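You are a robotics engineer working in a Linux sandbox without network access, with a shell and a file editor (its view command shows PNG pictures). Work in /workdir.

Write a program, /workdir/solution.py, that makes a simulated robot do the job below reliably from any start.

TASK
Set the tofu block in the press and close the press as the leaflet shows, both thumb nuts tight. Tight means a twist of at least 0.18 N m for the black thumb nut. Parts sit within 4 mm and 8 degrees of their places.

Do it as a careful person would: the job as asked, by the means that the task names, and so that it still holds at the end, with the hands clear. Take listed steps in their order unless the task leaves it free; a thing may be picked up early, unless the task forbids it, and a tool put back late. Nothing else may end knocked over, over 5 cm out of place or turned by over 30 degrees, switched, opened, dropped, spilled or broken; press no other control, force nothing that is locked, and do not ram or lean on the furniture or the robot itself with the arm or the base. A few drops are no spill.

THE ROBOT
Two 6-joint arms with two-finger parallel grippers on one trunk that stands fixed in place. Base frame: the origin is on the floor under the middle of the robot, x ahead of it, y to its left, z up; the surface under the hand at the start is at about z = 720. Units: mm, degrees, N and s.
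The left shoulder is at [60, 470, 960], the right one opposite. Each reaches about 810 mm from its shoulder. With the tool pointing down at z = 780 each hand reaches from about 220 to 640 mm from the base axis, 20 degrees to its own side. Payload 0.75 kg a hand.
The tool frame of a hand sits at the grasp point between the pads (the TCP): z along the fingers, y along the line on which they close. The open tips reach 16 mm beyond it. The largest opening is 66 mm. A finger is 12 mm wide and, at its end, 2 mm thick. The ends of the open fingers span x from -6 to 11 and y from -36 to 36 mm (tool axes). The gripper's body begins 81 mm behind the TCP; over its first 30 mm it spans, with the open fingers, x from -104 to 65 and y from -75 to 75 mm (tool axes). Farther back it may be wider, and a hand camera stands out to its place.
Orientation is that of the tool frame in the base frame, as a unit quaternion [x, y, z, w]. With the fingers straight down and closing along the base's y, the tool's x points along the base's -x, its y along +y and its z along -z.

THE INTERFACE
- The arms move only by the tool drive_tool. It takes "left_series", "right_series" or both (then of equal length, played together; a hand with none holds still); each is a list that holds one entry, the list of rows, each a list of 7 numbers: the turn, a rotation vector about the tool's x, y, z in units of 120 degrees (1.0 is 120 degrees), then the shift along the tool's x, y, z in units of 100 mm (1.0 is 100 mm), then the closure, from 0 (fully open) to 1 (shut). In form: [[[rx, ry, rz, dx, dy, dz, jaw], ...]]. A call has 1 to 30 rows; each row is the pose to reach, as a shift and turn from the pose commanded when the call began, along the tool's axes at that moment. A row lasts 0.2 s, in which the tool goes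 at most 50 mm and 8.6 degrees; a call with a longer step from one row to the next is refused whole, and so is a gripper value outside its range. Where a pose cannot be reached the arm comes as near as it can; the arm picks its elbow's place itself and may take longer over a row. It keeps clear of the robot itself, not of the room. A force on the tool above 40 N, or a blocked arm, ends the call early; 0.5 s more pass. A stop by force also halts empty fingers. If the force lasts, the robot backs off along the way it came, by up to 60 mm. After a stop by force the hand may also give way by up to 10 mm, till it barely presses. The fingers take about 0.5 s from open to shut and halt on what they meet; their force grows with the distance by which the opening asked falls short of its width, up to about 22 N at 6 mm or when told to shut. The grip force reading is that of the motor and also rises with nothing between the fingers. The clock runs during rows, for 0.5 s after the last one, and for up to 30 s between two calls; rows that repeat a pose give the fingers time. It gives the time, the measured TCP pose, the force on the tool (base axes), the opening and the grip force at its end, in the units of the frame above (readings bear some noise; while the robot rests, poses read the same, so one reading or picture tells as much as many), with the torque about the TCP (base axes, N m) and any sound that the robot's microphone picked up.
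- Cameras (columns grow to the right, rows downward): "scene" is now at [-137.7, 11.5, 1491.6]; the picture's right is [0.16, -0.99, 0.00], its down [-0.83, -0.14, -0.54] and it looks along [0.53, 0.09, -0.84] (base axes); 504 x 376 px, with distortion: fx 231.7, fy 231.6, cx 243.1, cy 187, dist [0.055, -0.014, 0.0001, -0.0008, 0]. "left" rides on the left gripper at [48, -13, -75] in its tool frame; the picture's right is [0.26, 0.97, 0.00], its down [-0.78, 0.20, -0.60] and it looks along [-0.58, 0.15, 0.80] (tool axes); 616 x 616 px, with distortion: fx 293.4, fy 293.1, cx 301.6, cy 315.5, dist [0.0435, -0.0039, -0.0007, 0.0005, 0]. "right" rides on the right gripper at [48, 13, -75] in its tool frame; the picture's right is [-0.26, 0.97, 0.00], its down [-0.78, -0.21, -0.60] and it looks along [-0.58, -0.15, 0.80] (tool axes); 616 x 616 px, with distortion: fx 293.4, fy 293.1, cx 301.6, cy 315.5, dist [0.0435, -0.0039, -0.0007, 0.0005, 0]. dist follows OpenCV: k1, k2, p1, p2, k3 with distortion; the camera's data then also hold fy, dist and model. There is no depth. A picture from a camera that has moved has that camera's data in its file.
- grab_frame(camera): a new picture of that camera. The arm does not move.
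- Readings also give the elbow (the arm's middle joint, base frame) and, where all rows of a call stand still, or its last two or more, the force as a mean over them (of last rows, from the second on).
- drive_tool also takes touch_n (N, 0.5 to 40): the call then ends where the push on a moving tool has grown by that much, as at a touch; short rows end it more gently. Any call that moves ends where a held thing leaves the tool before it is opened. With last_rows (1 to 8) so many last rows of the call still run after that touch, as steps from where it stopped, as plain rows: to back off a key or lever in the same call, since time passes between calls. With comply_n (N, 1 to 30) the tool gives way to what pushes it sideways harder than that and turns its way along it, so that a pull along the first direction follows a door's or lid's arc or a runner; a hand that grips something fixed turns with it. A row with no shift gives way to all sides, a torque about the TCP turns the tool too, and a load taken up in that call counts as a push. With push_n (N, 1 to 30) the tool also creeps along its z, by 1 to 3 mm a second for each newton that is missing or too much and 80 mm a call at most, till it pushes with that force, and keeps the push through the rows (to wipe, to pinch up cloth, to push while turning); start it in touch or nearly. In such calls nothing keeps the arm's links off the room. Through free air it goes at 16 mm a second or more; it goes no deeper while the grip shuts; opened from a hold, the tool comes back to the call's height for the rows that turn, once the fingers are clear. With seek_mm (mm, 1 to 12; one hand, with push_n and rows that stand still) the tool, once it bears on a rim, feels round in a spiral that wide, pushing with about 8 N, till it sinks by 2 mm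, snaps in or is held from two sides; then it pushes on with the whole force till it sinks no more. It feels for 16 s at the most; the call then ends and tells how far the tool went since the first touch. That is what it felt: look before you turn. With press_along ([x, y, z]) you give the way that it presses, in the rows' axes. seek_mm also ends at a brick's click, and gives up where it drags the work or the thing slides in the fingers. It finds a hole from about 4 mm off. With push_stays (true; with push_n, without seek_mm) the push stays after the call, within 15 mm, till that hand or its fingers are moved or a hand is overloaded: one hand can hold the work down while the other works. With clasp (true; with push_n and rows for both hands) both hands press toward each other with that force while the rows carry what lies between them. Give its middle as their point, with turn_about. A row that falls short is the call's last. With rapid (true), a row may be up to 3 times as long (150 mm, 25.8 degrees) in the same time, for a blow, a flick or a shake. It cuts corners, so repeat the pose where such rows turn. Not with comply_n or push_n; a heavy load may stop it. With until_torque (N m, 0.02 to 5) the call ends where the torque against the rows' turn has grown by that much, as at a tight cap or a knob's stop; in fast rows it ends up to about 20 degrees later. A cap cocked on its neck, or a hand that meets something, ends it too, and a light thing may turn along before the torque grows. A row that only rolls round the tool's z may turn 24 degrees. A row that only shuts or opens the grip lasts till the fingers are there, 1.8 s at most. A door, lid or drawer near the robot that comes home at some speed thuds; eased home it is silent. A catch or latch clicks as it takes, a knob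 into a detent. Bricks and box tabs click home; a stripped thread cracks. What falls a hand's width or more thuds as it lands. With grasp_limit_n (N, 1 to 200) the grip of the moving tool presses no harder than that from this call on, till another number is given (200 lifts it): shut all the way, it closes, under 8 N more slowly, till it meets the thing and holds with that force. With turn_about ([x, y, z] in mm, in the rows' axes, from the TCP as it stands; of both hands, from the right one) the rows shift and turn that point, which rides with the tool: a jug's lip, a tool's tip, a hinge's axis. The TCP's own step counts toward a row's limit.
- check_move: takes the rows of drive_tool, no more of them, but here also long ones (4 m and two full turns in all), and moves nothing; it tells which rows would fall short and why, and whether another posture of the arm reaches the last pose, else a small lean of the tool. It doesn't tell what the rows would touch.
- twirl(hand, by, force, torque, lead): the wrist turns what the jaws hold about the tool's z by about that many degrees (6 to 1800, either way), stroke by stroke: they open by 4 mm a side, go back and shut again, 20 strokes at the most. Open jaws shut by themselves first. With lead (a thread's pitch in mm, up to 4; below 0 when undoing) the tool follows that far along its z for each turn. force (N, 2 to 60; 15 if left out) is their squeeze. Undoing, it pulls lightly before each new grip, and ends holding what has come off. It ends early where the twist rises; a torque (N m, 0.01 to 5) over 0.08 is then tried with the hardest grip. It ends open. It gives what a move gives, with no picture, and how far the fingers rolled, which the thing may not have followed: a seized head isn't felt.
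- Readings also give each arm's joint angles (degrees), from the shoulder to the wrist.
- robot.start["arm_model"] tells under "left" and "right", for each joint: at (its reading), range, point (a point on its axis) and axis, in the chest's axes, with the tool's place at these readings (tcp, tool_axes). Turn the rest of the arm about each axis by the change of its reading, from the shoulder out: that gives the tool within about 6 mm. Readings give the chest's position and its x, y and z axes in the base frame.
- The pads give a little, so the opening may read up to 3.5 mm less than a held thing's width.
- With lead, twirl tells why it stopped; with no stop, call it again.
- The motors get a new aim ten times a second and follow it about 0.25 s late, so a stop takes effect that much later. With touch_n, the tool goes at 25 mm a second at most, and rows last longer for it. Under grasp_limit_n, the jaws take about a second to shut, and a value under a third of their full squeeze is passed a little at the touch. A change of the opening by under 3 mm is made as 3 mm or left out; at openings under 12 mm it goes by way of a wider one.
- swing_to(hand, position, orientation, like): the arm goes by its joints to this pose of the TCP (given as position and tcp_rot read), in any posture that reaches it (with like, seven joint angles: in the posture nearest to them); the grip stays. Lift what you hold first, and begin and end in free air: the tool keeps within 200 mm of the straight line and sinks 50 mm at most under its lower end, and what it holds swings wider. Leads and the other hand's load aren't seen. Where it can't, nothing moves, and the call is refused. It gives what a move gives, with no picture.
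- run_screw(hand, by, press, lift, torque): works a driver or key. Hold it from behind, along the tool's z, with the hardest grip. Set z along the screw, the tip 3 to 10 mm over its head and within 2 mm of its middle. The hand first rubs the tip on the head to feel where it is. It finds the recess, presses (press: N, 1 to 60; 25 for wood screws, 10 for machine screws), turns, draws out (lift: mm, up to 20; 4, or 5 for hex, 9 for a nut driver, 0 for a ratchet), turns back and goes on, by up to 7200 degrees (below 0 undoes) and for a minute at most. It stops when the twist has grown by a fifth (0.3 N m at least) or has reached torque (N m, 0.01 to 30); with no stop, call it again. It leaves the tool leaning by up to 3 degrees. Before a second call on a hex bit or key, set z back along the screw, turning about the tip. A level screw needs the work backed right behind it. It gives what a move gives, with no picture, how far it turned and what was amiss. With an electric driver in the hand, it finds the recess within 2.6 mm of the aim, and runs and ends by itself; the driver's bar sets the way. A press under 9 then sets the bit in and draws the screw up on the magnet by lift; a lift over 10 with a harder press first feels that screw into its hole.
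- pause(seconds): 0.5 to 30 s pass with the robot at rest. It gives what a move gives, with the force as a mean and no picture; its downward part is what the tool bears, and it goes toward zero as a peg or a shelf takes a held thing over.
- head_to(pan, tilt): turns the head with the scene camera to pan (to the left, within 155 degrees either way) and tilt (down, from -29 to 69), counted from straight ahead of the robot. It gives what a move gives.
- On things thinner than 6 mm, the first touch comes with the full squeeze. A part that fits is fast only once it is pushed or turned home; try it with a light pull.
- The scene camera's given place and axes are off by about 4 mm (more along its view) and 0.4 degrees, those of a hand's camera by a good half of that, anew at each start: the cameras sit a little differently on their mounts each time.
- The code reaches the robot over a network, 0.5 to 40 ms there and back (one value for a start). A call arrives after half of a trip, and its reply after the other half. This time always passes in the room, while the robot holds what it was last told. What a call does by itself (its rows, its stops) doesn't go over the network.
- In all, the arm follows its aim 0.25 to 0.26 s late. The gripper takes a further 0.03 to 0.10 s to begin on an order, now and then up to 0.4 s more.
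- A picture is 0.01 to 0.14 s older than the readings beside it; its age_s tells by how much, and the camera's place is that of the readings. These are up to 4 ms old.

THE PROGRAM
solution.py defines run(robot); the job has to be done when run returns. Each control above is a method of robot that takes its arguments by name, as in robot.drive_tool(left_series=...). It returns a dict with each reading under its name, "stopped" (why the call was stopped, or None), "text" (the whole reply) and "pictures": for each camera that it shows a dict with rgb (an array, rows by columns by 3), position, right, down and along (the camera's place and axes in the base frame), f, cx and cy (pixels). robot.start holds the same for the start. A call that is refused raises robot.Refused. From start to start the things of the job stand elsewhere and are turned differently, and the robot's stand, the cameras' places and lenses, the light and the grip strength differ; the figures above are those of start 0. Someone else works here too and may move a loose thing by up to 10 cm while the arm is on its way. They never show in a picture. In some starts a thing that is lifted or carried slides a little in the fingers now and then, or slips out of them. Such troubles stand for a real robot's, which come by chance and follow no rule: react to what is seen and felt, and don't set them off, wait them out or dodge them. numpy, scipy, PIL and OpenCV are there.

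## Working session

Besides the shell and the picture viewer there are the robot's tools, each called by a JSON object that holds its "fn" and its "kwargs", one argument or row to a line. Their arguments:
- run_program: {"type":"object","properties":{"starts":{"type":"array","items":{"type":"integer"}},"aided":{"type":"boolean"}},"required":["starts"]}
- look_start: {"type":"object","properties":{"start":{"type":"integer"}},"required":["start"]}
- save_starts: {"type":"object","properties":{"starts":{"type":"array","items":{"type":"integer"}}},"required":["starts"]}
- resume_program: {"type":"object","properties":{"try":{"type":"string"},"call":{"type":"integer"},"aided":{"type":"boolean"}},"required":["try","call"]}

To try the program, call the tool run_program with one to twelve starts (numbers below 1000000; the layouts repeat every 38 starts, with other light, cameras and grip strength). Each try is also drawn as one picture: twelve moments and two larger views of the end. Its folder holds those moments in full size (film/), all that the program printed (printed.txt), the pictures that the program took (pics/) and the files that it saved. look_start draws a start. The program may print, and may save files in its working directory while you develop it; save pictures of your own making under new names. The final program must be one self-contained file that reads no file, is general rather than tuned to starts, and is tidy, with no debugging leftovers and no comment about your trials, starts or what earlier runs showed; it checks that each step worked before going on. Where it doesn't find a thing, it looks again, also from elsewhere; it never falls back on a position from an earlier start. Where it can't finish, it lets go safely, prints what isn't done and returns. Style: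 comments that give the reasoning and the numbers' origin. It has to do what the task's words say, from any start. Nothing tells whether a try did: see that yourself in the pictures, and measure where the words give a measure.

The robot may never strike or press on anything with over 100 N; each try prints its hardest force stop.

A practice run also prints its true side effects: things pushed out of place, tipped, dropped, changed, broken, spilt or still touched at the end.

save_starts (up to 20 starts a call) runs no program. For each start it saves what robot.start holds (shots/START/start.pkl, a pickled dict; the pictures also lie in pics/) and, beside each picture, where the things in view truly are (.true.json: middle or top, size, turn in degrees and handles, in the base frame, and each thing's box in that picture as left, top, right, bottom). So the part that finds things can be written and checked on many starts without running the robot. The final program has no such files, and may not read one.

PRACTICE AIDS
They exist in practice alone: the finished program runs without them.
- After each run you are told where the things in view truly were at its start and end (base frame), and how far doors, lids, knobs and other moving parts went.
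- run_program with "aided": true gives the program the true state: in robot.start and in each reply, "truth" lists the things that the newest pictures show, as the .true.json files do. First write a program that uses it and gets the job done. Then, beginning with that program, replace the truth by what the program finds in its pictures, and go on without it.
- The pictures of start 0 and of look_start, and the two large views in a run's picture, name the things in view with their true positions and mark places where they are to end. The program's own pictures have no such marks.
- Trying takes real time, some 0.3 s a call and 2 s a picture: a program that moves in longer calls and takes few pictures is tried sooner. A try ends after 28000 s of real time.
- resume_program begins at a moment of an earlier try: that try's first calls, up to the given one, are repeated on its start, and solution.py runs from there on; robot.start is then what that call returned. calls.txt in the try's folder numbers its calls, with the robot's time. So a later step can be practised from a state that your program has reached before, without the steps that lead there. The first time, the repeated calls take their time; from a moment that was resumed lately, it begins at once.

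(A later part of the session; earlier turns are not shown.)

```bash
cd /workdir && ls && wc -l src/*.py && cat mk.sh && cat src/a_geo.py src/b_arm.py
```

```text
ba.py
ba006.pkl
cams006.pkl
ck.py
dev.py
devlog.py
ed.py
epi.py
exp1.py
exp10.py
exp11.py
exp12.py
exp13.py
exp2.py
exp3.py
exp4.py
exp5.py
exp6.py
exp7.py
exp8.py
exp9.py
fcal.py
fing.pkl
ftri.py
fz.py
geo.pkl
geo.py
lay.py
lib0.py
mk.sh
ml.py
mont.py
pics
plot.py
replay.py
runs
sc.py
shots
show.py
sm.sh
solution.py
src
src_bak1
src_bak2
src_bak3
src_bak4
start0
t1.py
t10.py
t11.py
t12.py
t13.py
t14.py
t15.py
t16.py
t17.py
t18.py
t19.py
t2.py
t20.py
t21.py
t22.py
t23.py
t24.py
t25.py
t26.py
t27.py
t28.py
t29.py
t3.py
t30.py
t31.py
t32.py
t33.py
t34.py
t4.py
t5.py
t6.py
t7.py
t8.py
t9.py
v
vis0.py
zoom.py
    82 src/a_geo.py
   180 src/b_arm.py
   253 src/c_shapes.py
   196 src/d_see.py
   391 src/e_world.py
   253 src/f_plan.py
   242 src/g_move.py
   289 src/h_job.py
  1886 total
#!/bin/bash
# mk.sh [extra files]: build solution.py
cat src/*.py "$@" > solution.py && python3 -c "compile(open('solution.py').read(),'s','exec')"
from collections import Counter, namedtuple
from contextlib import suppress
from functools import cache, cached_property, partial

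import cv2
import numpy as np
from scipy.spatial import ConvexHull
from scipy.spatial.transform import Rotation


# ---------------------------------------------------------------- rigid poses (4 x 4, mm)

def turn(axis, degrees):
    """Rotation matrix about 'x', 'y' or 'z'."""
    c, s = np.cos(np.radians(degrees)), np.sin(np.radians(degrees))
    return np.array({'x': ((1, 0, 0), (0, c, -s), (0, s, c)), 'y': ((c, 0, s), (0, 1, 0), (-s, 0, c)),
                     'z': ((c, -s, 0), (s, c, 0), (0, 0, 1))}[axis])


def unit(v):
    v = np.asarray(v, float)
    return v / np.maximum(np.linalg.norm(v, axis=-1, keepdims=True), 1e-12)


def pose(p=(0, 0, 0), R=None):
    T = np.eye(4)
    T[:3, 3] = p
    if R is not None:
        T[:3, :3] = R
    return T


def flat(x, y, z, yaw):
    """Pose of a thing that stands level."""
    return pose((x, y, z), turn('z', yaw))


def inv(T):
    return pose(-T[:3, :3].T @ T[:3, 3], T[:3, :3].T)


def apply(T, points):
    return np.asarray(points, float) @ T[:3, :3].T + T[:3, 3]


def rotvec(R):
    return Rotation.from_matrix(R[:3, :3]).as_rotvec(degrees=True)


def from_six(v):
    """Pose from a shift (mm) and a rotation vector (degrees)."""
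    return pose(v[:3], cv2.Rodrigues(np.radians(v[3:]))[0])


def to_six(T):
    return np.r_[T[:3, 3], rotvec(T)]


def yaw_of(T):
    return np.degrees(np.arctan2(T[1, 0], T[0, 0]))


def tilt_of(T):
    return np.degrees(np.arccos(np.clip(T[2, 2], -1, 1)))


def wrap(degrees, period=360.0):
    return (degrees + period / 2) % period - period / 2


def slopes(f, x, h=0.01):
    """Jacobian of f at x."""
    y = f(x)
    return np.array([f(x + h * e) - y for e in np.eye(len(x))]).T / h


def grid(*axes):
    return np.stack(np.meshgrid(*axes, indexing='ij'), -1).reshape(-1, len(axes))


def span(half, step):
    return np.arange(-int(half / step), int(half / step) + 1) * float(step)


# ---------------------------------------------------------------- the arms

# Link lengths as robot.start["arm_model"] gives them.
SHOULDER = {'left': np.array([60.0, 470, 960]), 'right': np.array([60.0, -470, 960])}
UPPER_ARM, FOREARM, HAND = np.array([59.55, 0, 300]), 300.0, 199.8
DOWN = np.diag([-1.0, 1, -1])


def forward(side, q):
    """Tool pose for the joints waist, shoulder, elbow, forearm roll, wrist pitch, wrist roll."""
    upper = turn('z', q[0]) @ turn('y', q[1])
    fore = upper @ turn('y', q[2])
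    R = fore @ turn('z', q[3]) @ turn('y', q[4]) @ turn('z', q[5])
    return pose(SHOULDER[side] + upper @ UPPER_ARM + fore[:, 2] * FOREARM + R[:, 2] * HAND, R)


def stretch(side, T):
    """Distance from the shoulder to the wrist; the straight arm has 605.8."""
    return np.linalg.norm(T[:3, 3] - T[:3, 2] * HAND - SHOULDER[side])


def backward(side, T, roll=0.0):
    """Joints for a tool pose, elbow up, with the wrist roll nearest to the given one."""
    w = T[:3, 3] - T[:3, 2] * HAND - SHOULDER[side]
    a, b = np.linalg.norm(UPPER_ARM), FOREARM
    crook = np.degrees(np.arctan2(UPPER_ARM[0], UPPER_ARM[2]))
    bend = np.arccos(np.clip((w @ w - a * a - b * b) / (2 * a * b), -1, 0.995))
    waist = np.degrees(np.arctan2(w[1], w[0]))
    shoulder = np.degrees(np.arctan2(np.hypot(w[0], w[1]), w[2])
                          - np.arctan2(b * np.sin(bend), a + b * np.cos(bend))) - crook
    elbow = np.degrees(bend) + crook
    M = (turn('z', waist) @ turn('y', shoulder + elbow)).T @ T[:3, :3]
    return np.array([waist, shoulder, elbow, np.degrees(np.arctan2(M[1, 2], M[0, 2])), tilt_of(M),
                     roll + wrap(np.degrees(np.arctan2(M[2, 1], -M[2, 0])) - roll)])


def within_reach(side, T, reach):
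    """The pose, leaning outward about the TCP as far as it must to keep the wrist that near."""
    for _ in range(60):
        if stretch(side, T) <= reach:
            break
        axis = unit(np.cross(T[:3, 2], T[:3, 3] - SHOULDER[side]))
        T = pose(T[:3, 3], from_six(np.r_[0, 0, 0, axis * (0.1 + (stretch(side, T) - reach) / 4)])[:3, :3] @ T[:3, :3])
    return T


def downward(p, yaw, lean=(0, 0)):
    """Tool pose with the fingers down. At yaw 0 they close along y and the camera looks along x;
    lean is the way (x, y, in degrees) in which the fingers then tip."""
    return pose(p, from_six([0, 0, 0, lean[1], -lean[0], 0])[:3, :3] @ turn('z', yaw) @ DOWN)


def gravity(q):
    """Torque of the arm's weight on each joint, as a share of its greatest."""
    fore = turn('y', q[1] + q[2])
    hand = fore @ turn('z', q[3]) @ turn('y', q[4])
    wrist = np.cross(hand[:, 2], [0, 0, -1])
    elbow = 0.83 * fore[0, 2] + 0.17 * wrist[1]
    return np.array([0, 0.6 * np.sin(np.radians(q[1] + 11)) + 0.4 * elbow, elbow, wrist @ fore[:, 2], wrist @ hand[:, 1], 0])


def trail(q, way):
    """Reading minus command of each joint while it rises (way 1) or falls (-1); at 0, the middle of
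    the band in which friction holds it. Fitted to the joint readings of slow moves in free air."""
    load = gravity(q)[1]
    sag = np.array([0, 0.14 + 1.84 * load, 0.41, 0, 0, 0])
    friction = np.array([0.14, 0.46 + 0.96 * load, 0.44, 0.14, 0.26, 0.22])
    return sag - way * friction


class Setback(Exception):
    """A step has gone wrong in a way that another try may mend."""


class Arm:
    """One arm, as its motors know it.

    Each joint is a soft spring with dry friction. The commands lead by what it trails, joint by
    joint, so that the tool goes straight also where joints reverse. A joint that is to stay is
    commanded to the middle of its band; at the band's edge it would creep on with every call.
    """

    def __init__(self, robot, side):
        self.robot, self.side, self.mirror = robot, side, -1 if side == 'left' else 1
        self.take(robot.start)
        self.aim, self.jaw = self.q.copy(), 0.0
        self.held = np.zeros(6, bool)                       # the joints that are commanded to the middle of their bands
        self.lost = False                                   # a load has left the fingers

    def take(self, reply):
        """Keep a reply. Joint angles and pose are both rounded, so the two are merged."""
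        T = pose(reply[self.side + '_position'], Rotation.from_quat(reply[self.side + '_tcp_rot']).as_matrix())
        read = np.array(reply[self.side + '_joint angles'])[[0, 1, 3, 4, 5, 6]] * [self.mirror, 1, 1, self.mirror, 1, self.mirror]

        def misfit(q):
            return np.r_[to_six(inv(T) @ forward(self.side, q)) / ([0.1] * 3 + [0.06] * 3), (q - read) / 0.05]

        self.q = read - np.linalg.lstsq(slopes(misfit, read), misfit(read), rcond=None)[0]
        self.opening, self.squeeze = reply[self.side + '_opening'], reply[self.side + '_grip_force']
        self.push = reply[self.side + '_force'][2]
        self.twist = -T[:3, 2] @ reply[self.side + '_moment']       # against a clockwise roll

    def swing(self, q):
        """Go there by the joints. Unlike rows, this names the command itself, which is then known."""
        aim = q - trail(q, 0)
        T = forward(self.side, aim)
        like = np.insert(aim * [self.mirror, 1, 1, self.mirror, 1, self.mirror], 2, 0)
        self.take(self.robot.swing_to(hand=self.side, position=T[:3, 3].tolist(), like=like.tolist(),
                                      orientation=Rotation.from_matrix(T[:3, :3]).as_quat().tolist()))
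        self.aim, self.held = aim, np.ones(6, bool)

    def drive(self, rows, **options):
        """Play rows. Returns why they were cut short, or None."""
        reply = self.robot.drive_tool(**{self.side + '_series': [rows]}, **options)
        self.take(reply)
        stop = reply['stopped'] or next(('asked beyond its reach' for key in reply if 'out of reach' in key), None)
        if stop:
            self.settle()
        return stop

    def settle(self):
        """After a stop the robot has dropped its command, so name one that keeps the arm where it is."""
        self.aim, self.held = self.q - trail(self.q, 0), np.zeros(6, bool)
        with suppress(self.robot.Refused):
            self.swing(self.q)

    def send(self, aims, **options):
        """Play joint commands as rows, with further rows between those that lie too far apart."""
        path, last = [], self.aim
        for q in aims:
            step = to_six(inv(forward(self.side, last)) @ forward(self.side, q))
            n = int(max(np.linalg.norm(step[:3]) / 46, np.linalg.norm(step[3:]) / (8 if np.any((q - last)[:5]) else 23))) + 1
            path += [last + (q - last) * (k + 1) / n for k in range(n)]
            last = q
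        for first in range(0, len(path), 20):
            part, origin = path[first:first + 20], inv(forward(self.side, self.aim))
            steps = [to_six(origin @ forward(self.side, q)) for q in part]
            stop = self.drive([[*(s[3:] / 120).tolist(), *(s[:3] / 100).tolist(), self.jaw] for s in steps], **options)
            if stop:
                self.lost |= 'left the tool' in stop
                raise Setback('the %s arm was %s' % (self.side, stop))
            self.aim = part[-1].copy()

    def follow(self, path):
        """Bring the joint readings along a path."""
        at, way, aims = self.q, np.zeros(6), []
        for q in path:
            moves = np.abs(q - at) > [0.04, 0.04, 0.12, 0.03, 0.03, 0.03]
            at, way = np.where(moves, q, at), np.where(moves, np.sign(q - at), way)
            aims.append(np.where(self.held & (way == 0), self.aim, at - trail(at, way)))
        self.held = way == 0
        self.send(aims + aims[-1:])

    def line(self, start, q, step):
        """Path between two sets of joints on which the TCP goes straight."""
        a, b = forward(self.side, start), forward(self.side, q)
        n = int(max(np.linalg.norm(b[:3, 3] - a[:3, 3]) / step, np.abs(q - start).max() / 7)) + 1
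        path = []
        for f in np.arange(1, n) / n:
            between = start + f * (q - start)
            T = pose(a[:3, 3] + f * (b[:3, 3] - a[:3, 3]), forward(self.side, between)[:3, :3])
            path.append(backward(self.side, within_reach(self.side, T, 602), between[5]))
        return path + [q]

    def roll(self, degrees, step=22.0, rest=0, **options):
        """Turn the last joint alone, and rest for some rows. Above 0 is clockwise from behind the hand."""
        turns = np.r_[np.linspace(0, degrees, 2 + int(abs(degrees) / step))[1:], [degrees] * rest]
        self.send([self.aim + [0, 0, 0, 0, 0, a] for a in turns], **options)

    def grip(self, opening, force=200, slowly=False):
        """Bring the fingers to that opening (mm), pressing with at most that force."""
        for _ in range(3):                                  # a thing that shifts between closing pads stops the call
            ramp = np.linspace(self.opening, opening, 2 + slowly * int(abs(self.opening - opening) / 3.5))[1:]
            rows = [[0] * 6 + [float(np.clip(1 - width / 66, 0, 1))] for width in [*ramp, opening]]
            self.jaw = rows[-1][-1]
            if not self.drive(rows, grasp_limit_n=force):
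                return
        raise Setback('the %s fingers do not get to their opening' % self.side)
```

```bash
cd /workdir && cat src/c_shapes.py src/d_see.py
```

```text
# ---------------------------------------------------------------- what the things look like

# Each frame has its origin in the middle of the thing's underside, x along its length.
# The sizes were measured in pictures of the hand cameras.
POST_X, POST_TOP, FLOOR = 76.0, 107.0, 6.0
FOOT = 0.6                                                  # where a lower edge shows, in its own shadow

# Colour by which a thing differs from the grey around it (weights of red, green, blue).
GREEN, WOOD, CREAM = (-0.5, 1, -0.5), (0.7, 0, -0.7), (0.6, 0.5, -0.8)
LIGHT, DARK = (0.33, 0.33, 0.33), (-0.33, -0.33, -0.33)


def rectangle(half_x, half_y, x=0, y=0):
    return np.array([[1, 1], [-1, 1], [-1, -1], [1, -1]]) * [half_x, half_y] + np.array([x, y], float)


def circle(radius, x=0, y=0, n=24):
    a = np.arange(n) * 2 * np.pi / n
    return np.c_[x + radius * np.cos(a), y + radius * np.sin(a)]


def rounded(half_x, half_y, radius):
    arc = np.r_[circle(radius, n=16), [[radius, 0]]]
    return np.concatenate([corner + arc[4 * k:4 * k + 5]
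                           for k, corner in enumerate(rectangle(half_x - radius, half_y - radius))])


def level(outline, z):
    return np.c_[outline, np.full(len(outline), float(z))]


class Shape:
    """Sharp edges, round rods (whose outline depends on the view) and the convex solids that hide them."""

    def __init__(self, tone, toned_below=np.inf, shaded_below=-np.inf):
        self.tone, self.toned_below, self.shaded_below = np.array(tone, float), toned_below, shaded_below
        self.lines, self.rods, self.solids = [], [], []
        self.planes, self.firsts = np.zeros((0, 4)), []

    def path(self, points):
        points = np.array(points, float)
        self.lines += zip(points[:-1], points[1:])

    def loop(self, outline, z):
        self.path(level(np.r_[outline, outline[:1]], z))

    def rod(self, a, b, radius):
        self.rods.append((np.array(a, float), np.array(b, float), radius))

    def hull(self, points):
        self.solids.append(np.array(points, float))
        self.firsts.append(len(self.planes))
        self.planes = np.r_[self.planes, np.unique(ConvexHull(points).equations.round(5), axis=0)]
        corners = np.concatenate(self.solids)
        self.low, self.high = corners.min(0), corners.max(0)

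    def prism(self, outline, z0, z1):
        self.hull(np.r_[level(outline, z0), level(outline, z1)])

    def box(self, outline, z0, z1, uprights=True):
        self.loop(outline, z0)
        self.loop(outline, z1)
        if uprights:
            self.lines += zip(level(outline, z0), level(outline, z1))
        self.prism(outline, z0, z1)

    def edges(self, eye):
        """Start and end of each edge, with the rods' outlines as seen from the eye."""
        outlines = []
        for a, b, radius in self.rods:
            axis = unit(b - a)
            toward = eye - a - axis * ((eye - a) @ axis)
            near = min(radius / np.linalg.norm(toward), 1.0)
            aside = np.cross(axis, unit(toward)) * np.sqrt(1 - near * near)
            outlines += [np.array([a, b]) + radius * (near * unit(toward) + k * aside) for k in (1, -1)]
        return np.array(self.lines + outlines)

    def cast(self, T, rays):
        """How far rays from the origin go till they hit the shape at the pose T."""
        eye, rays = inv(T)[:3, 3], rays @ T[:3, :3]
        middle = (self.low + self.high) / 2 - eye
        near = middle @ middle - np.maximum(rays @ middle, 0) ** 2 < np.sum((self.high - self.low) ** 2) / 4
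        distance = np.full(len(rays), np.inf)
        if near.any():
            rate = rays[near] @ self.planes[:, :3].T + 1e-12
            t = -(self.planes[:, :3] @ eye + self.planes[:, 3]) / rate
            enter = np.maximum.reduceat(np.where(rate < 0, t, 0), self.firsts, axis=1)
            leave = np.minimum.reduceat(np.where(rate > 0, t, np.inf), self.firsts, axis=1)
            distance[near] = np.where(enter < leave, enter, np.inf).min(1)
        return distance

    def distance(self, points):
        """About how far the nearest of some points is from the solids (below 0: inside)."""
        points = points[np.all((points > self.low - 30) & (points < self.high + 30), axis=1)]
        return np.maximum.reduceat(points @ self.planes[:, :3].T + self.planes[:, 3], self.firsts, axis=1).min(initial=30)

    @cached_property
    def cloud(self):
        """Points about 4 mm apart along the solids' edges and across their faces."""
        points = []
        for solid in self.solids:
            for triangle in solid[ConvexHull(solid).simplices]:
                points += [np.linspace(a, b, 2 + int(np.linalg.norm(b - a) / 4)) for a, b in zip(triangle, triangle[[1, 2, 0]])]
        points = np.concatenate(points)
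        return points[np.unique((points / 3).round(), axis=0, return_index=True)[1]]


def gap(a, T, b, U):
    """Room between the shape a at the pose T and the shape b at U, up to 30 mm."""
    if np.linalg.norm(T[:3, 3] - U[:3, 3]) > 30 + sum(np.linalg.norm(np.maximum(-s.low, s.high)) for s in (a, b)):
        return 30
    return min(a.distance(apply(inv(T) @ U, b.cloud)), b.distance(apply(inv(U) @ T, a.cloud)))


def rests_shape():
    """The two rests of the cross bar, in the frame of the board on which they are fixed."""
    s = Shape(DARK)
    for x in (180, 270):
        s.box(rectangle(5, 30, x, 30), 9, 19)
    return s


def board_shape():
    s = rests_shape()
    s.box(rounded(340, 165, 16), 1.4, 9, uprights=False)
    return s


def base_shape():
    s = Shape(GREEN, toned_below=20)                        # the posts above that are steel
    outline, rim = rounded(100, 58, 8), 18.6
    s.loop(outline, 1)
    s.loop(outline, rim)
    s.loop(rounded(96.1, 54.1, 1.5), rim)
    s.prism(outline, 0, FLOOR)
    for k in (1, -1):
        s.prism(outline[k * outline[:, 0] > 95], 0, rim)
        s.prism(outline[k * outline[:, 1] > 53], 0, rim)
        x = k * POST_X
        s.rod((x, 0, 14), (x, 0, 105), 4)
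        s.loop(circle(3, x, n=12), 106)
        s.hull(np.r_[level(circle(3.9, x, n=12), 0), level(circle(3.9, x, n=12), 105), level(circle(3, x, n=12), 106)])
        s.loop(circle(7.7, x), 14)
        s.prism(circle(7.7, x, n=12), 0, 14)
        for a, b, *middle in ((2.9, 16, k * 57, 0), (10, 2.9, k * 34, 37), (10, 2.9, k * 34, -37)):       # the chamfered ribs
            s.box(rectangle(a, b, *middle), 6.5, 12.8)
            s.hull(np.r_[level(rectangle(a, b, *middle), 12.8), level(rectangle(a - 2, b - 2, *middle), 14.8)])
    return s


def basket_shape():
    s = Shape(LIGHT)
    wall, slot, sill, top = 2.85, 16.1, 14, 46
    s.loop(rectangle(53, 33), FOOT)
    s.lines += zip(level(rectangle(53, 33), FOOT), level(rectangle(53, 33), top))
    s.prism(rectangle(53, 33), FOOT, 4)
    for x in span(36, 18):                                  # the drain slots
        s.loop(rectangle(1.55, 21.9, x), 4)
    for k in (1, -1):
        s.prism(rectangle(wall / 2, 33, k * (53 - wall / 2)), FOOT, top)
        s.prism(rectangle(53, wall / 2, 0, k * (33 - wall / 2)), FOOT, sill)
        for j in (1, -1):
            s.prism(rectangle((53 - slot) / 2, wall / 2, k * (53 + slot) / 2, j * (33 - wall / 2)), FOOT, top)
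        for x, y in ((53, 33), (53 - wall, 33 - wall)):
            half = [(0, y, sill), (k * slot, y, sill), (k * slot, y, top), (k * x, y, top)]
            s.path(half + [(a, -b, c) for a, b, c in half[::-1]])
    return s


def tofu_shape(width=56):
    s = Shape(CREAM)
    r = 2.4
    corners = rectangle(48 - r, width / 2 - r)
    for a, b in zip(corners, np.roll(corners, -1, 0)):
        s.rod((*a, r), (*b, r), r)
        s.rod((*a, 36 - r), (*b, 36 - r), r)
        s.rod((*a, r), (*a, 36 - r), r)
    ways = grid(*[(-1, 0, 1)] * 3)
    s.hull((np.r_[level(corners, r), level(corners, 36 - r)][:, None] + r * unit(ways)).reshape(-1, 3))
    return s


def plate_shape():
    s = Shape(GREEN)
    s.box(rectangle(49.1, 29.1), 1, 6)
    s.box(rectangle(29.7, 7.7), 6, 27.3)
    return s


def bar_shape():
    s = Shape(WOOD)
    s.box(rectangle(94, 15), FOOT, 12)
    for k in (1, -1):
        s.loop(circle(5, k * POST_X), 12)
    return s


def collar_shape():
    s = Shape(LIGHT, shaded_below=9)                        # its wall may be darker than the table
    s.box(circle(12.08, n=32), FOOT, 10, uprights=False)
    s.loop(circle(4.5), 10)
    s.loop(circle(4.5), FOOT)
    s.rod((0, 0, FOOT), (0, 0, 10), 12.08)
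    return s


def nut_shape():
    """A knob with six lobes on a round boss; its x points at a dale between two lobes."""
    s = Shape(DARK)
    ring = circle(1, n=48)
    radius = 17 - 0.95 * np.cos(np.arange(48) * np.pi / 4)[:, None]
    s.loop(ring * radius, 8)
    s.loop(ring * radius, 20.7)
    s.loop(ring * (radius - 1.9), 23.2)
    s.loop(circle(11.7), FOOT)
    s.loop(circle(4.2), FOOT)
    s.rod((0, 0, FOOT), (0, 0, 8), 11.7)
    for x, y in circle(13, n=12)[1::2]:
        s.rod((x, y, 8), (x, y, 20.7), 5)
        s.prism(circle(4.9, x, y, 12), 8, 20.7)
    s.hull(np.r_[level(circle(15.9), 8), level(circle(15.9), 20.7), level(circle(14), 23.2)])
    s.prism(circle(11.6), FOOT, 8)
    return s


def fingers_shape(opening):
    """Both fingers in the tool's frame: a thin wedge each, with a knuckle behind it."""
    s = Shape(DARK)
    tip, toe, heel = (8.07, 2.36, 15.75), (8.07, 0, 15.75), (-1.7, 0, 15.75)
    ridge, back = (18.28, 24.16, -35), (-23.76, 6.08, -45.2)
    wedge = [tip, toe, heel, ridge, (18.3, 5.5, -35), (-29, 7.4, -59), (-29, 27, -59), (18, 7.4, -59), (18, 27, -59)]
    knuckle = [(x, y, z) for y in (7, 27.5) for x, z in
               ((18.5, -37), (25.2, -44.5), (27.3, -50), (26.5, -55), (19, -61), (18, -81), (-22, -81), (-22, -59))]
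    for side in (1, -1):
        def placed(points):
            return (np.array(points, float) + [0, opening / 2, 0]) * [1, side, 1]

        s.path(placed([ridge, tip]))
        s.path(placed([toe, heel, back]))
        s.hull(placed(wedge))
        s.hull(placed(knuckle))
    return s


@cache
def hand_shape(opening):
    """The fingers with the gripper's body, as the robot's description bounds it."""
    s = fingers_shape(opening)
    s.prism(rectangle(84.5, 75, -19.5), -111, -81)
    s.prism(rectangle(22, 36, 48), -100, -62)               # the camera, on either hand
    return s


# ---------------------------------------------------------------- fitting a shape to a picture

class Picture:
    """A picture, with the poses (in the camera's frame) of all that may hide something in it."""

    def __init__(self, data):
        self.image = cv2.GaussianBlur(data['rgb'].astype(np.float32), (0, 0), 0.6)
        self.image *= 125 / np.percentile(self.image[::4, ::4], 60)
        self.log = np.log(self.image + 12)
        some = self.log[::4, ::4].reshape(-1, 3)
        balanced = self.log - np.median(some - some.mean(1, keepdims=True), axis=0)
        self.hue = np.maximum(balanced.max(2) - balanced.min(2) - 0.12, 0)
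        self.focal, self.centre = np.array([data['f'], data['fy']]), np.array([data['cx'], data['cy']])
        self.dist = data['dist']
        self.size = np.array(self.image.shape[1::-1])
        self.blocks, self.rises = [], {}

    def project(self, points):
        depth = np.maximum(points[..., 2], 1.0)
        x, y = np.clip(points[..., 0] / depth, -2, 2), np.clip(points[..., 1] / depth, -2, 2)
        k1, k2, p1, p2 = self.dist[:4]
        r2 = x * x + y * y
        gain = 1 + k1 * r2 + k2 * r2 * r2
        return self.centre + self.focal * np.stack([x * gain + 2 * p1 * x * y + p2 * (r2 + 2 * x * x),
                                                    y * gain + p1 * (r2 + 2 * y * y) + 2 * p2 * x * y], -1)

    def inside(self, pixels, margin=4):
        return np.all((pixels > margin) & (pixels < self.size - 1 - margin), axis=-1)

    def hidden(self, rays, tone=None):
        """How far the rays go till something else (of that colour) is in their way."""
        return np.min([np.full(len(rays), np.inf)] + [shape.cast(T, rays) for shape, T in self.blocks
                                                      if tone is None or np.array_equal(tone, shape.tone)], axis=0)

    def samples(self, shape, T, gap=4):
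        """Points on the edges that can be seen, about gap pixels apart: in the shape's frame, as
        pixels, with the edge's normal in the picture, whether it is part of the thing's outline, and
        the side (1, -1) to which the thing's colour should rise there (0 if there is no telling)."""
        edges = shape.edges(inv(T)[:3, 3])
        ends = apply(T, edges)
        length = np.linalg.norm(edges[:, 1] - edges[:, 0], axis=1) * self.focal[0] / np.maximum(ends[:, :, 2].mean(1), 60)
        total = np.cumsum(length)
        along = np.arange(gap / 2, total[-1], gap)
        which = np.searchsorted(total, along)
        way = edges[which, 1] - edges[which, 0]
        own = edges[which, 1] - way * ((total[which] - along) / length[which])[:, None]
        points = apply(T, own)
        keep = (points[:, 2] > 15) & self.inside(self.project(points))
        own, points, which, way = own[keep], points[keep], which[keep], unit(way[keep]) @ T[:3, :3].T
        pixels = self.project(points)
        normals = unit(self.project(points + 0.1 * way) - pixels)[:, ::-1] * [-1, 1]
        aside = unit(np.cross(points, way))
        aside *= np.sign(np.sum((self.project(points + 0.1 * aside) - pixels) * normals, axis=1))[:, None]

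        # A ray just to each side of the edge tells what lies there.
        distance = np.linalg.norm(points, axis=1)
        step = aside * np.maximum(0.35, distance / 400)[:, None]
        rays = unit(np.r_[points + step, points - step])
        wide = unit(np.r_[points + 4 * step, points - 4 * step])
        mine, others = shape.cast(T, rays).reshape(2, -1), self.hidden(wide).reshape(2, -1)
        beyond = mine.max(0) - distance
        keep = (others.min(0) > distance - 4) & (beyond > np.where(which < len(shape.lines), -0.8, 4))
        side = np.isfinite(mine[0]).astype(int) - np.isfinite(mine[1])
        on_like = np.isfinite(others) & (self.hidden(wide, shape.tone).reshape(2, -1) == others)
        toned = ~np.where(side > 0, on_like[1], on_like[0]) & (own[:, 2] < shape.toned_below)
        return own[keep], pixels[keep], normals[keep], side[keep] != 0, (side * toned)[keep]

    def feature(self, tone):
        """How much of a thing's colour each pixel has, whatever the strength of the light."""
        colour = self.log @ np.array(tone, np.float32)
        return colour - self.hue if tone[0] == tone[1] == tone[2] else colour      # white and black have no hue

    def mottle(self, T, height):
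        """How unevenly bright a palm's breadth about the pose T is, at some height over it."""
        pixels = self.project(apply(T, level(grid(span(36, 3), span(18, 3)), height)))
        columns, rows = np.clip(pixels, 0, self.size - 1).astype(int).T
        return np.ptp(np.percentile(self.log[rows, columns].mean(1), [10, 90]))

    def rates(self, T, own, normals):
        """How far edge points go along their normals in the picture as the shape shifts and turns."""
        points = apply(T, own)
        rate = normals * self.focal / points[:, 2:]
        rate = np.c_[rate, -np.sum(rate * points[:, :2], axis=1) / points[:, 2]] @ T[:3, :3]
        return np.c_[rate, np.radians(np.cross(own, rate))]

    def rise(self, tone, blur):
        """Which way a thing's colour rises at each pixel; of length 1 where it does so steeply."""
        key = (*tone, round(blur, 1))
        if key not in self.rises:
            smooth = cv2.GaussianBlur(self.feature(tone), (0, 0), blur)
            rise = np.dstack([cv2.Sobel(smooth, -1, 1, 0), cv2.Sobel(smooth, -1, 0, 1)]) * blur / 3
            self.rises = dict([*self.rises.items()][-5:] + [(key, rise / (np.linalg.norm(rise, axis=2, keepdims=True) + 0.06))])
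        return self.rises[key]

    def scan(self, shape, T, moves, blur, costs=0, plain=0):
        """Of some small moves from the pose T, the one that lays the shape's outline best on a rise
        of its colour, and its other edges, weighted by plain, on any step in brightness.
        Returns a score (1 at most) and the pose."""
        own, _, normals, _, side = self.samples(shape, T, 2 * blur)
        count = np.count_nonzero(side) + plain * np.count_nonzero(side == 0)
        if count < 5:
            return 0, None

        def across(which, tone):
            points = apply(T, own[which] + moves[:, None, :3] + np.cross(np.radians(moves[:, None, 3:]), own[which]))
            found = cv2.remap(self.rise(tone, blur), self.project(points).astype(np.float32), None, cv2.INTER_LINEAR)
            return np.sum(found * normals[which], axis=2)

        score = across(side != 0, shape.tone) @ side[side != 0] if side.any() else 0
        if plain and not side.all():
            score = score + plain * np.abs(across(side == 0, (0, 1, 0))).sum(1)
        score = score / (count + 3) - costs
        return (score.max(), T @ from_six(moves[score.argmax()])) if score.max() > 0 else (0, None)

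    def near(self, shape, T, spread, plain):
        """Scan for a shape about the pose T, as far as the covariance of that pose allows: along
        the four ways in which its doubt shows most in the picture, from coarse to fine."""
        own, _, normals, outline, _ = self.samples(shape, T, 5)
        if outline.sum() < 6:
            return None
        root = np.linalg.cholesky(spread)
        rates = self.rates(T, own, normals) @ root
        ways = np.linalg.svd(rates, full_matrices=False)[2][:4]
        pixels, ways = np.mean((rates @ ways.T) ** 4, axis=0) ** 0.25, ways @ root.T
        halves, centre = 3 * pixels + 1, np.zeros(4)
        while True:
            step = max(1.0, halves.max() / 12, halves.prod() ** 0.25 / 4)
            sigmas = centre + grid(*[span(half, step) for half in halves]) / pixels
            _, best = self.scan(shape, T, sigmas @ ways, 1.2 * step, 0.01 * np.sum(sigmas ** 2, axis=1), plain)
            if best is None or step < 1.6:
                return best
            centre = np.linalg.lstsq(ways.T, to_six(inv(T) @ best), rcond=None)[0]
            halves = np.minimum(halves, 2 * step)

    def snap(self, shape, pixels, normals, side, reach):
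        """Offset along each normal to the likeliest edge in the picture, and whether there is one."""
        steps = np.arange(-reach - 1, reach + 1.01, 0.5)
        profile = 0
        for k in (-1, 0, 1):
            grid = (pixels + k * normals[:, ::-1] * [1, -1])[:, None] + steps[:, None] * normals[:, None]
            profile = profile + cv2.remap(self.image, grid.astype(np.float32), None, cv2.INTER_LINEAR,
                                          borderMode=cv2.BORDER_REPLICATE) / 3
        change = profile[:, 2:] - profile[:, :-2]
        toned = (np.log(profile[:, 2:] + 12) - np.log(profile[:, :-2] + 12)) @ shape.tone * side[:, None]
        strength = np.linalg.norm(change, axis=2) + (100 * np.maximum(toned, 0) if shape.tone.min() < 0 < shape.tone.max() else 0)
        a, b, c = strength[:, :-2], strength[:, 1:-1], strength[:, 2:]
        right_way = (side[:, None] == 0) | (toned[:, 1:-1] > 0.008)
        offset = steps[2:-2] + 0.25 * (a - c) / np.minimum(a - 2 * b + c, -1e-6)
        score = np.where((b >= a) & (b > c) & (b > 4.5) & right_way,
                         np.sqrt(b) * np.exp(-(np.clip(offset, -99, 99) / reach) ** 2), 0)
        best = np.arange(len(score)), score.argmax(1)
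        return offset[best], score[best] > 0

    def fit(self, shape, expected, spread, T, reaches=(6, 4, 3, 2)):
        """Pose of a shape near T whose edges best match the picture, given where it is expected and the
        covariance of that. Also returns the information that the picture holds on the pose, and the
        share of the edges that matched. None if too little of it is in view."""
        stiffness = np.linalg.inv(spread)
        for reach in reaches:
            own, pixels, normals, outline, side = self.samples(shape, T, 3 if reach < 4 else 5)
            if outline.sum() < 10:
                return None
            offset, found = self.snap(shape, pixels, normals, side * (own[:, 2] > shape.shaded_below), reach)
            if reach > 4:
                found &= outline
            goal = pixels + normals * (offset * found)[:, None]
            for _ in range(4):
                points = apply(T, own)
                miss = np.sum((self.project(points) - goal) * normals, axis=1)
                rate = self.rates(T, own, normals)
                # Neighbours err alike, so many points count less than their number; the shapes
                # are true to about 0.2 mm, which matters close by.
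                weight = found / (1 + (miss / (0.25 * reach)) ** 2) / (0.5 + (0.2 * self.focal[0] / points[:, 2]) ** 2)
                weight *= 150 / (150 + found.sum())
                information = rate.T @ (rate * weight[:, None])
                T = T @ from_six(-np.linalg.solve(information + stiffness, rate.T @ (weight * miss)
                                                  + stiffness @ to_six(inv(expected) @ T)))
        good = found & (np.abs(miss) < 0.7 + 0.2 * self.focal[0] / points[:, 2])
        return T, information, 0.75 * good[outline].mean() + 0.25 * good.mean()

    def match(self, shape, expected, spread):
        """The best of the fits from several starts. Long edges match wherever a thing lies along
        them, so each fit is also tried from where a fine scan along the thing's length leads."""
        fits, shifts = [], span(min(3 * np.sqrt(spread[0, 0]) + 1, 12), 0.4)
        for plain in (0.6, 0):
            start = self.near(shape, expected, spread, plain)
            first = start is not None and self.fit(shape, expected, spread, start)
            if first:
                _, slid = self.scan(shape, first[0], grid(shifts, [0], [0], [0], [0], [0]), 1, plain=1)
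                moved = slid is not None and np.linalg.norm((slid - first[0])[:3, 3]) > 0.9
                fits += filter(None, [first, moved and self.fit(shape, expected, spread, slid, (3, 2))])
            if any(matched > 0.9 for *_, matched in fits):
                break
        return max(fits, key=lambda fit: fit[2], default=None)
```

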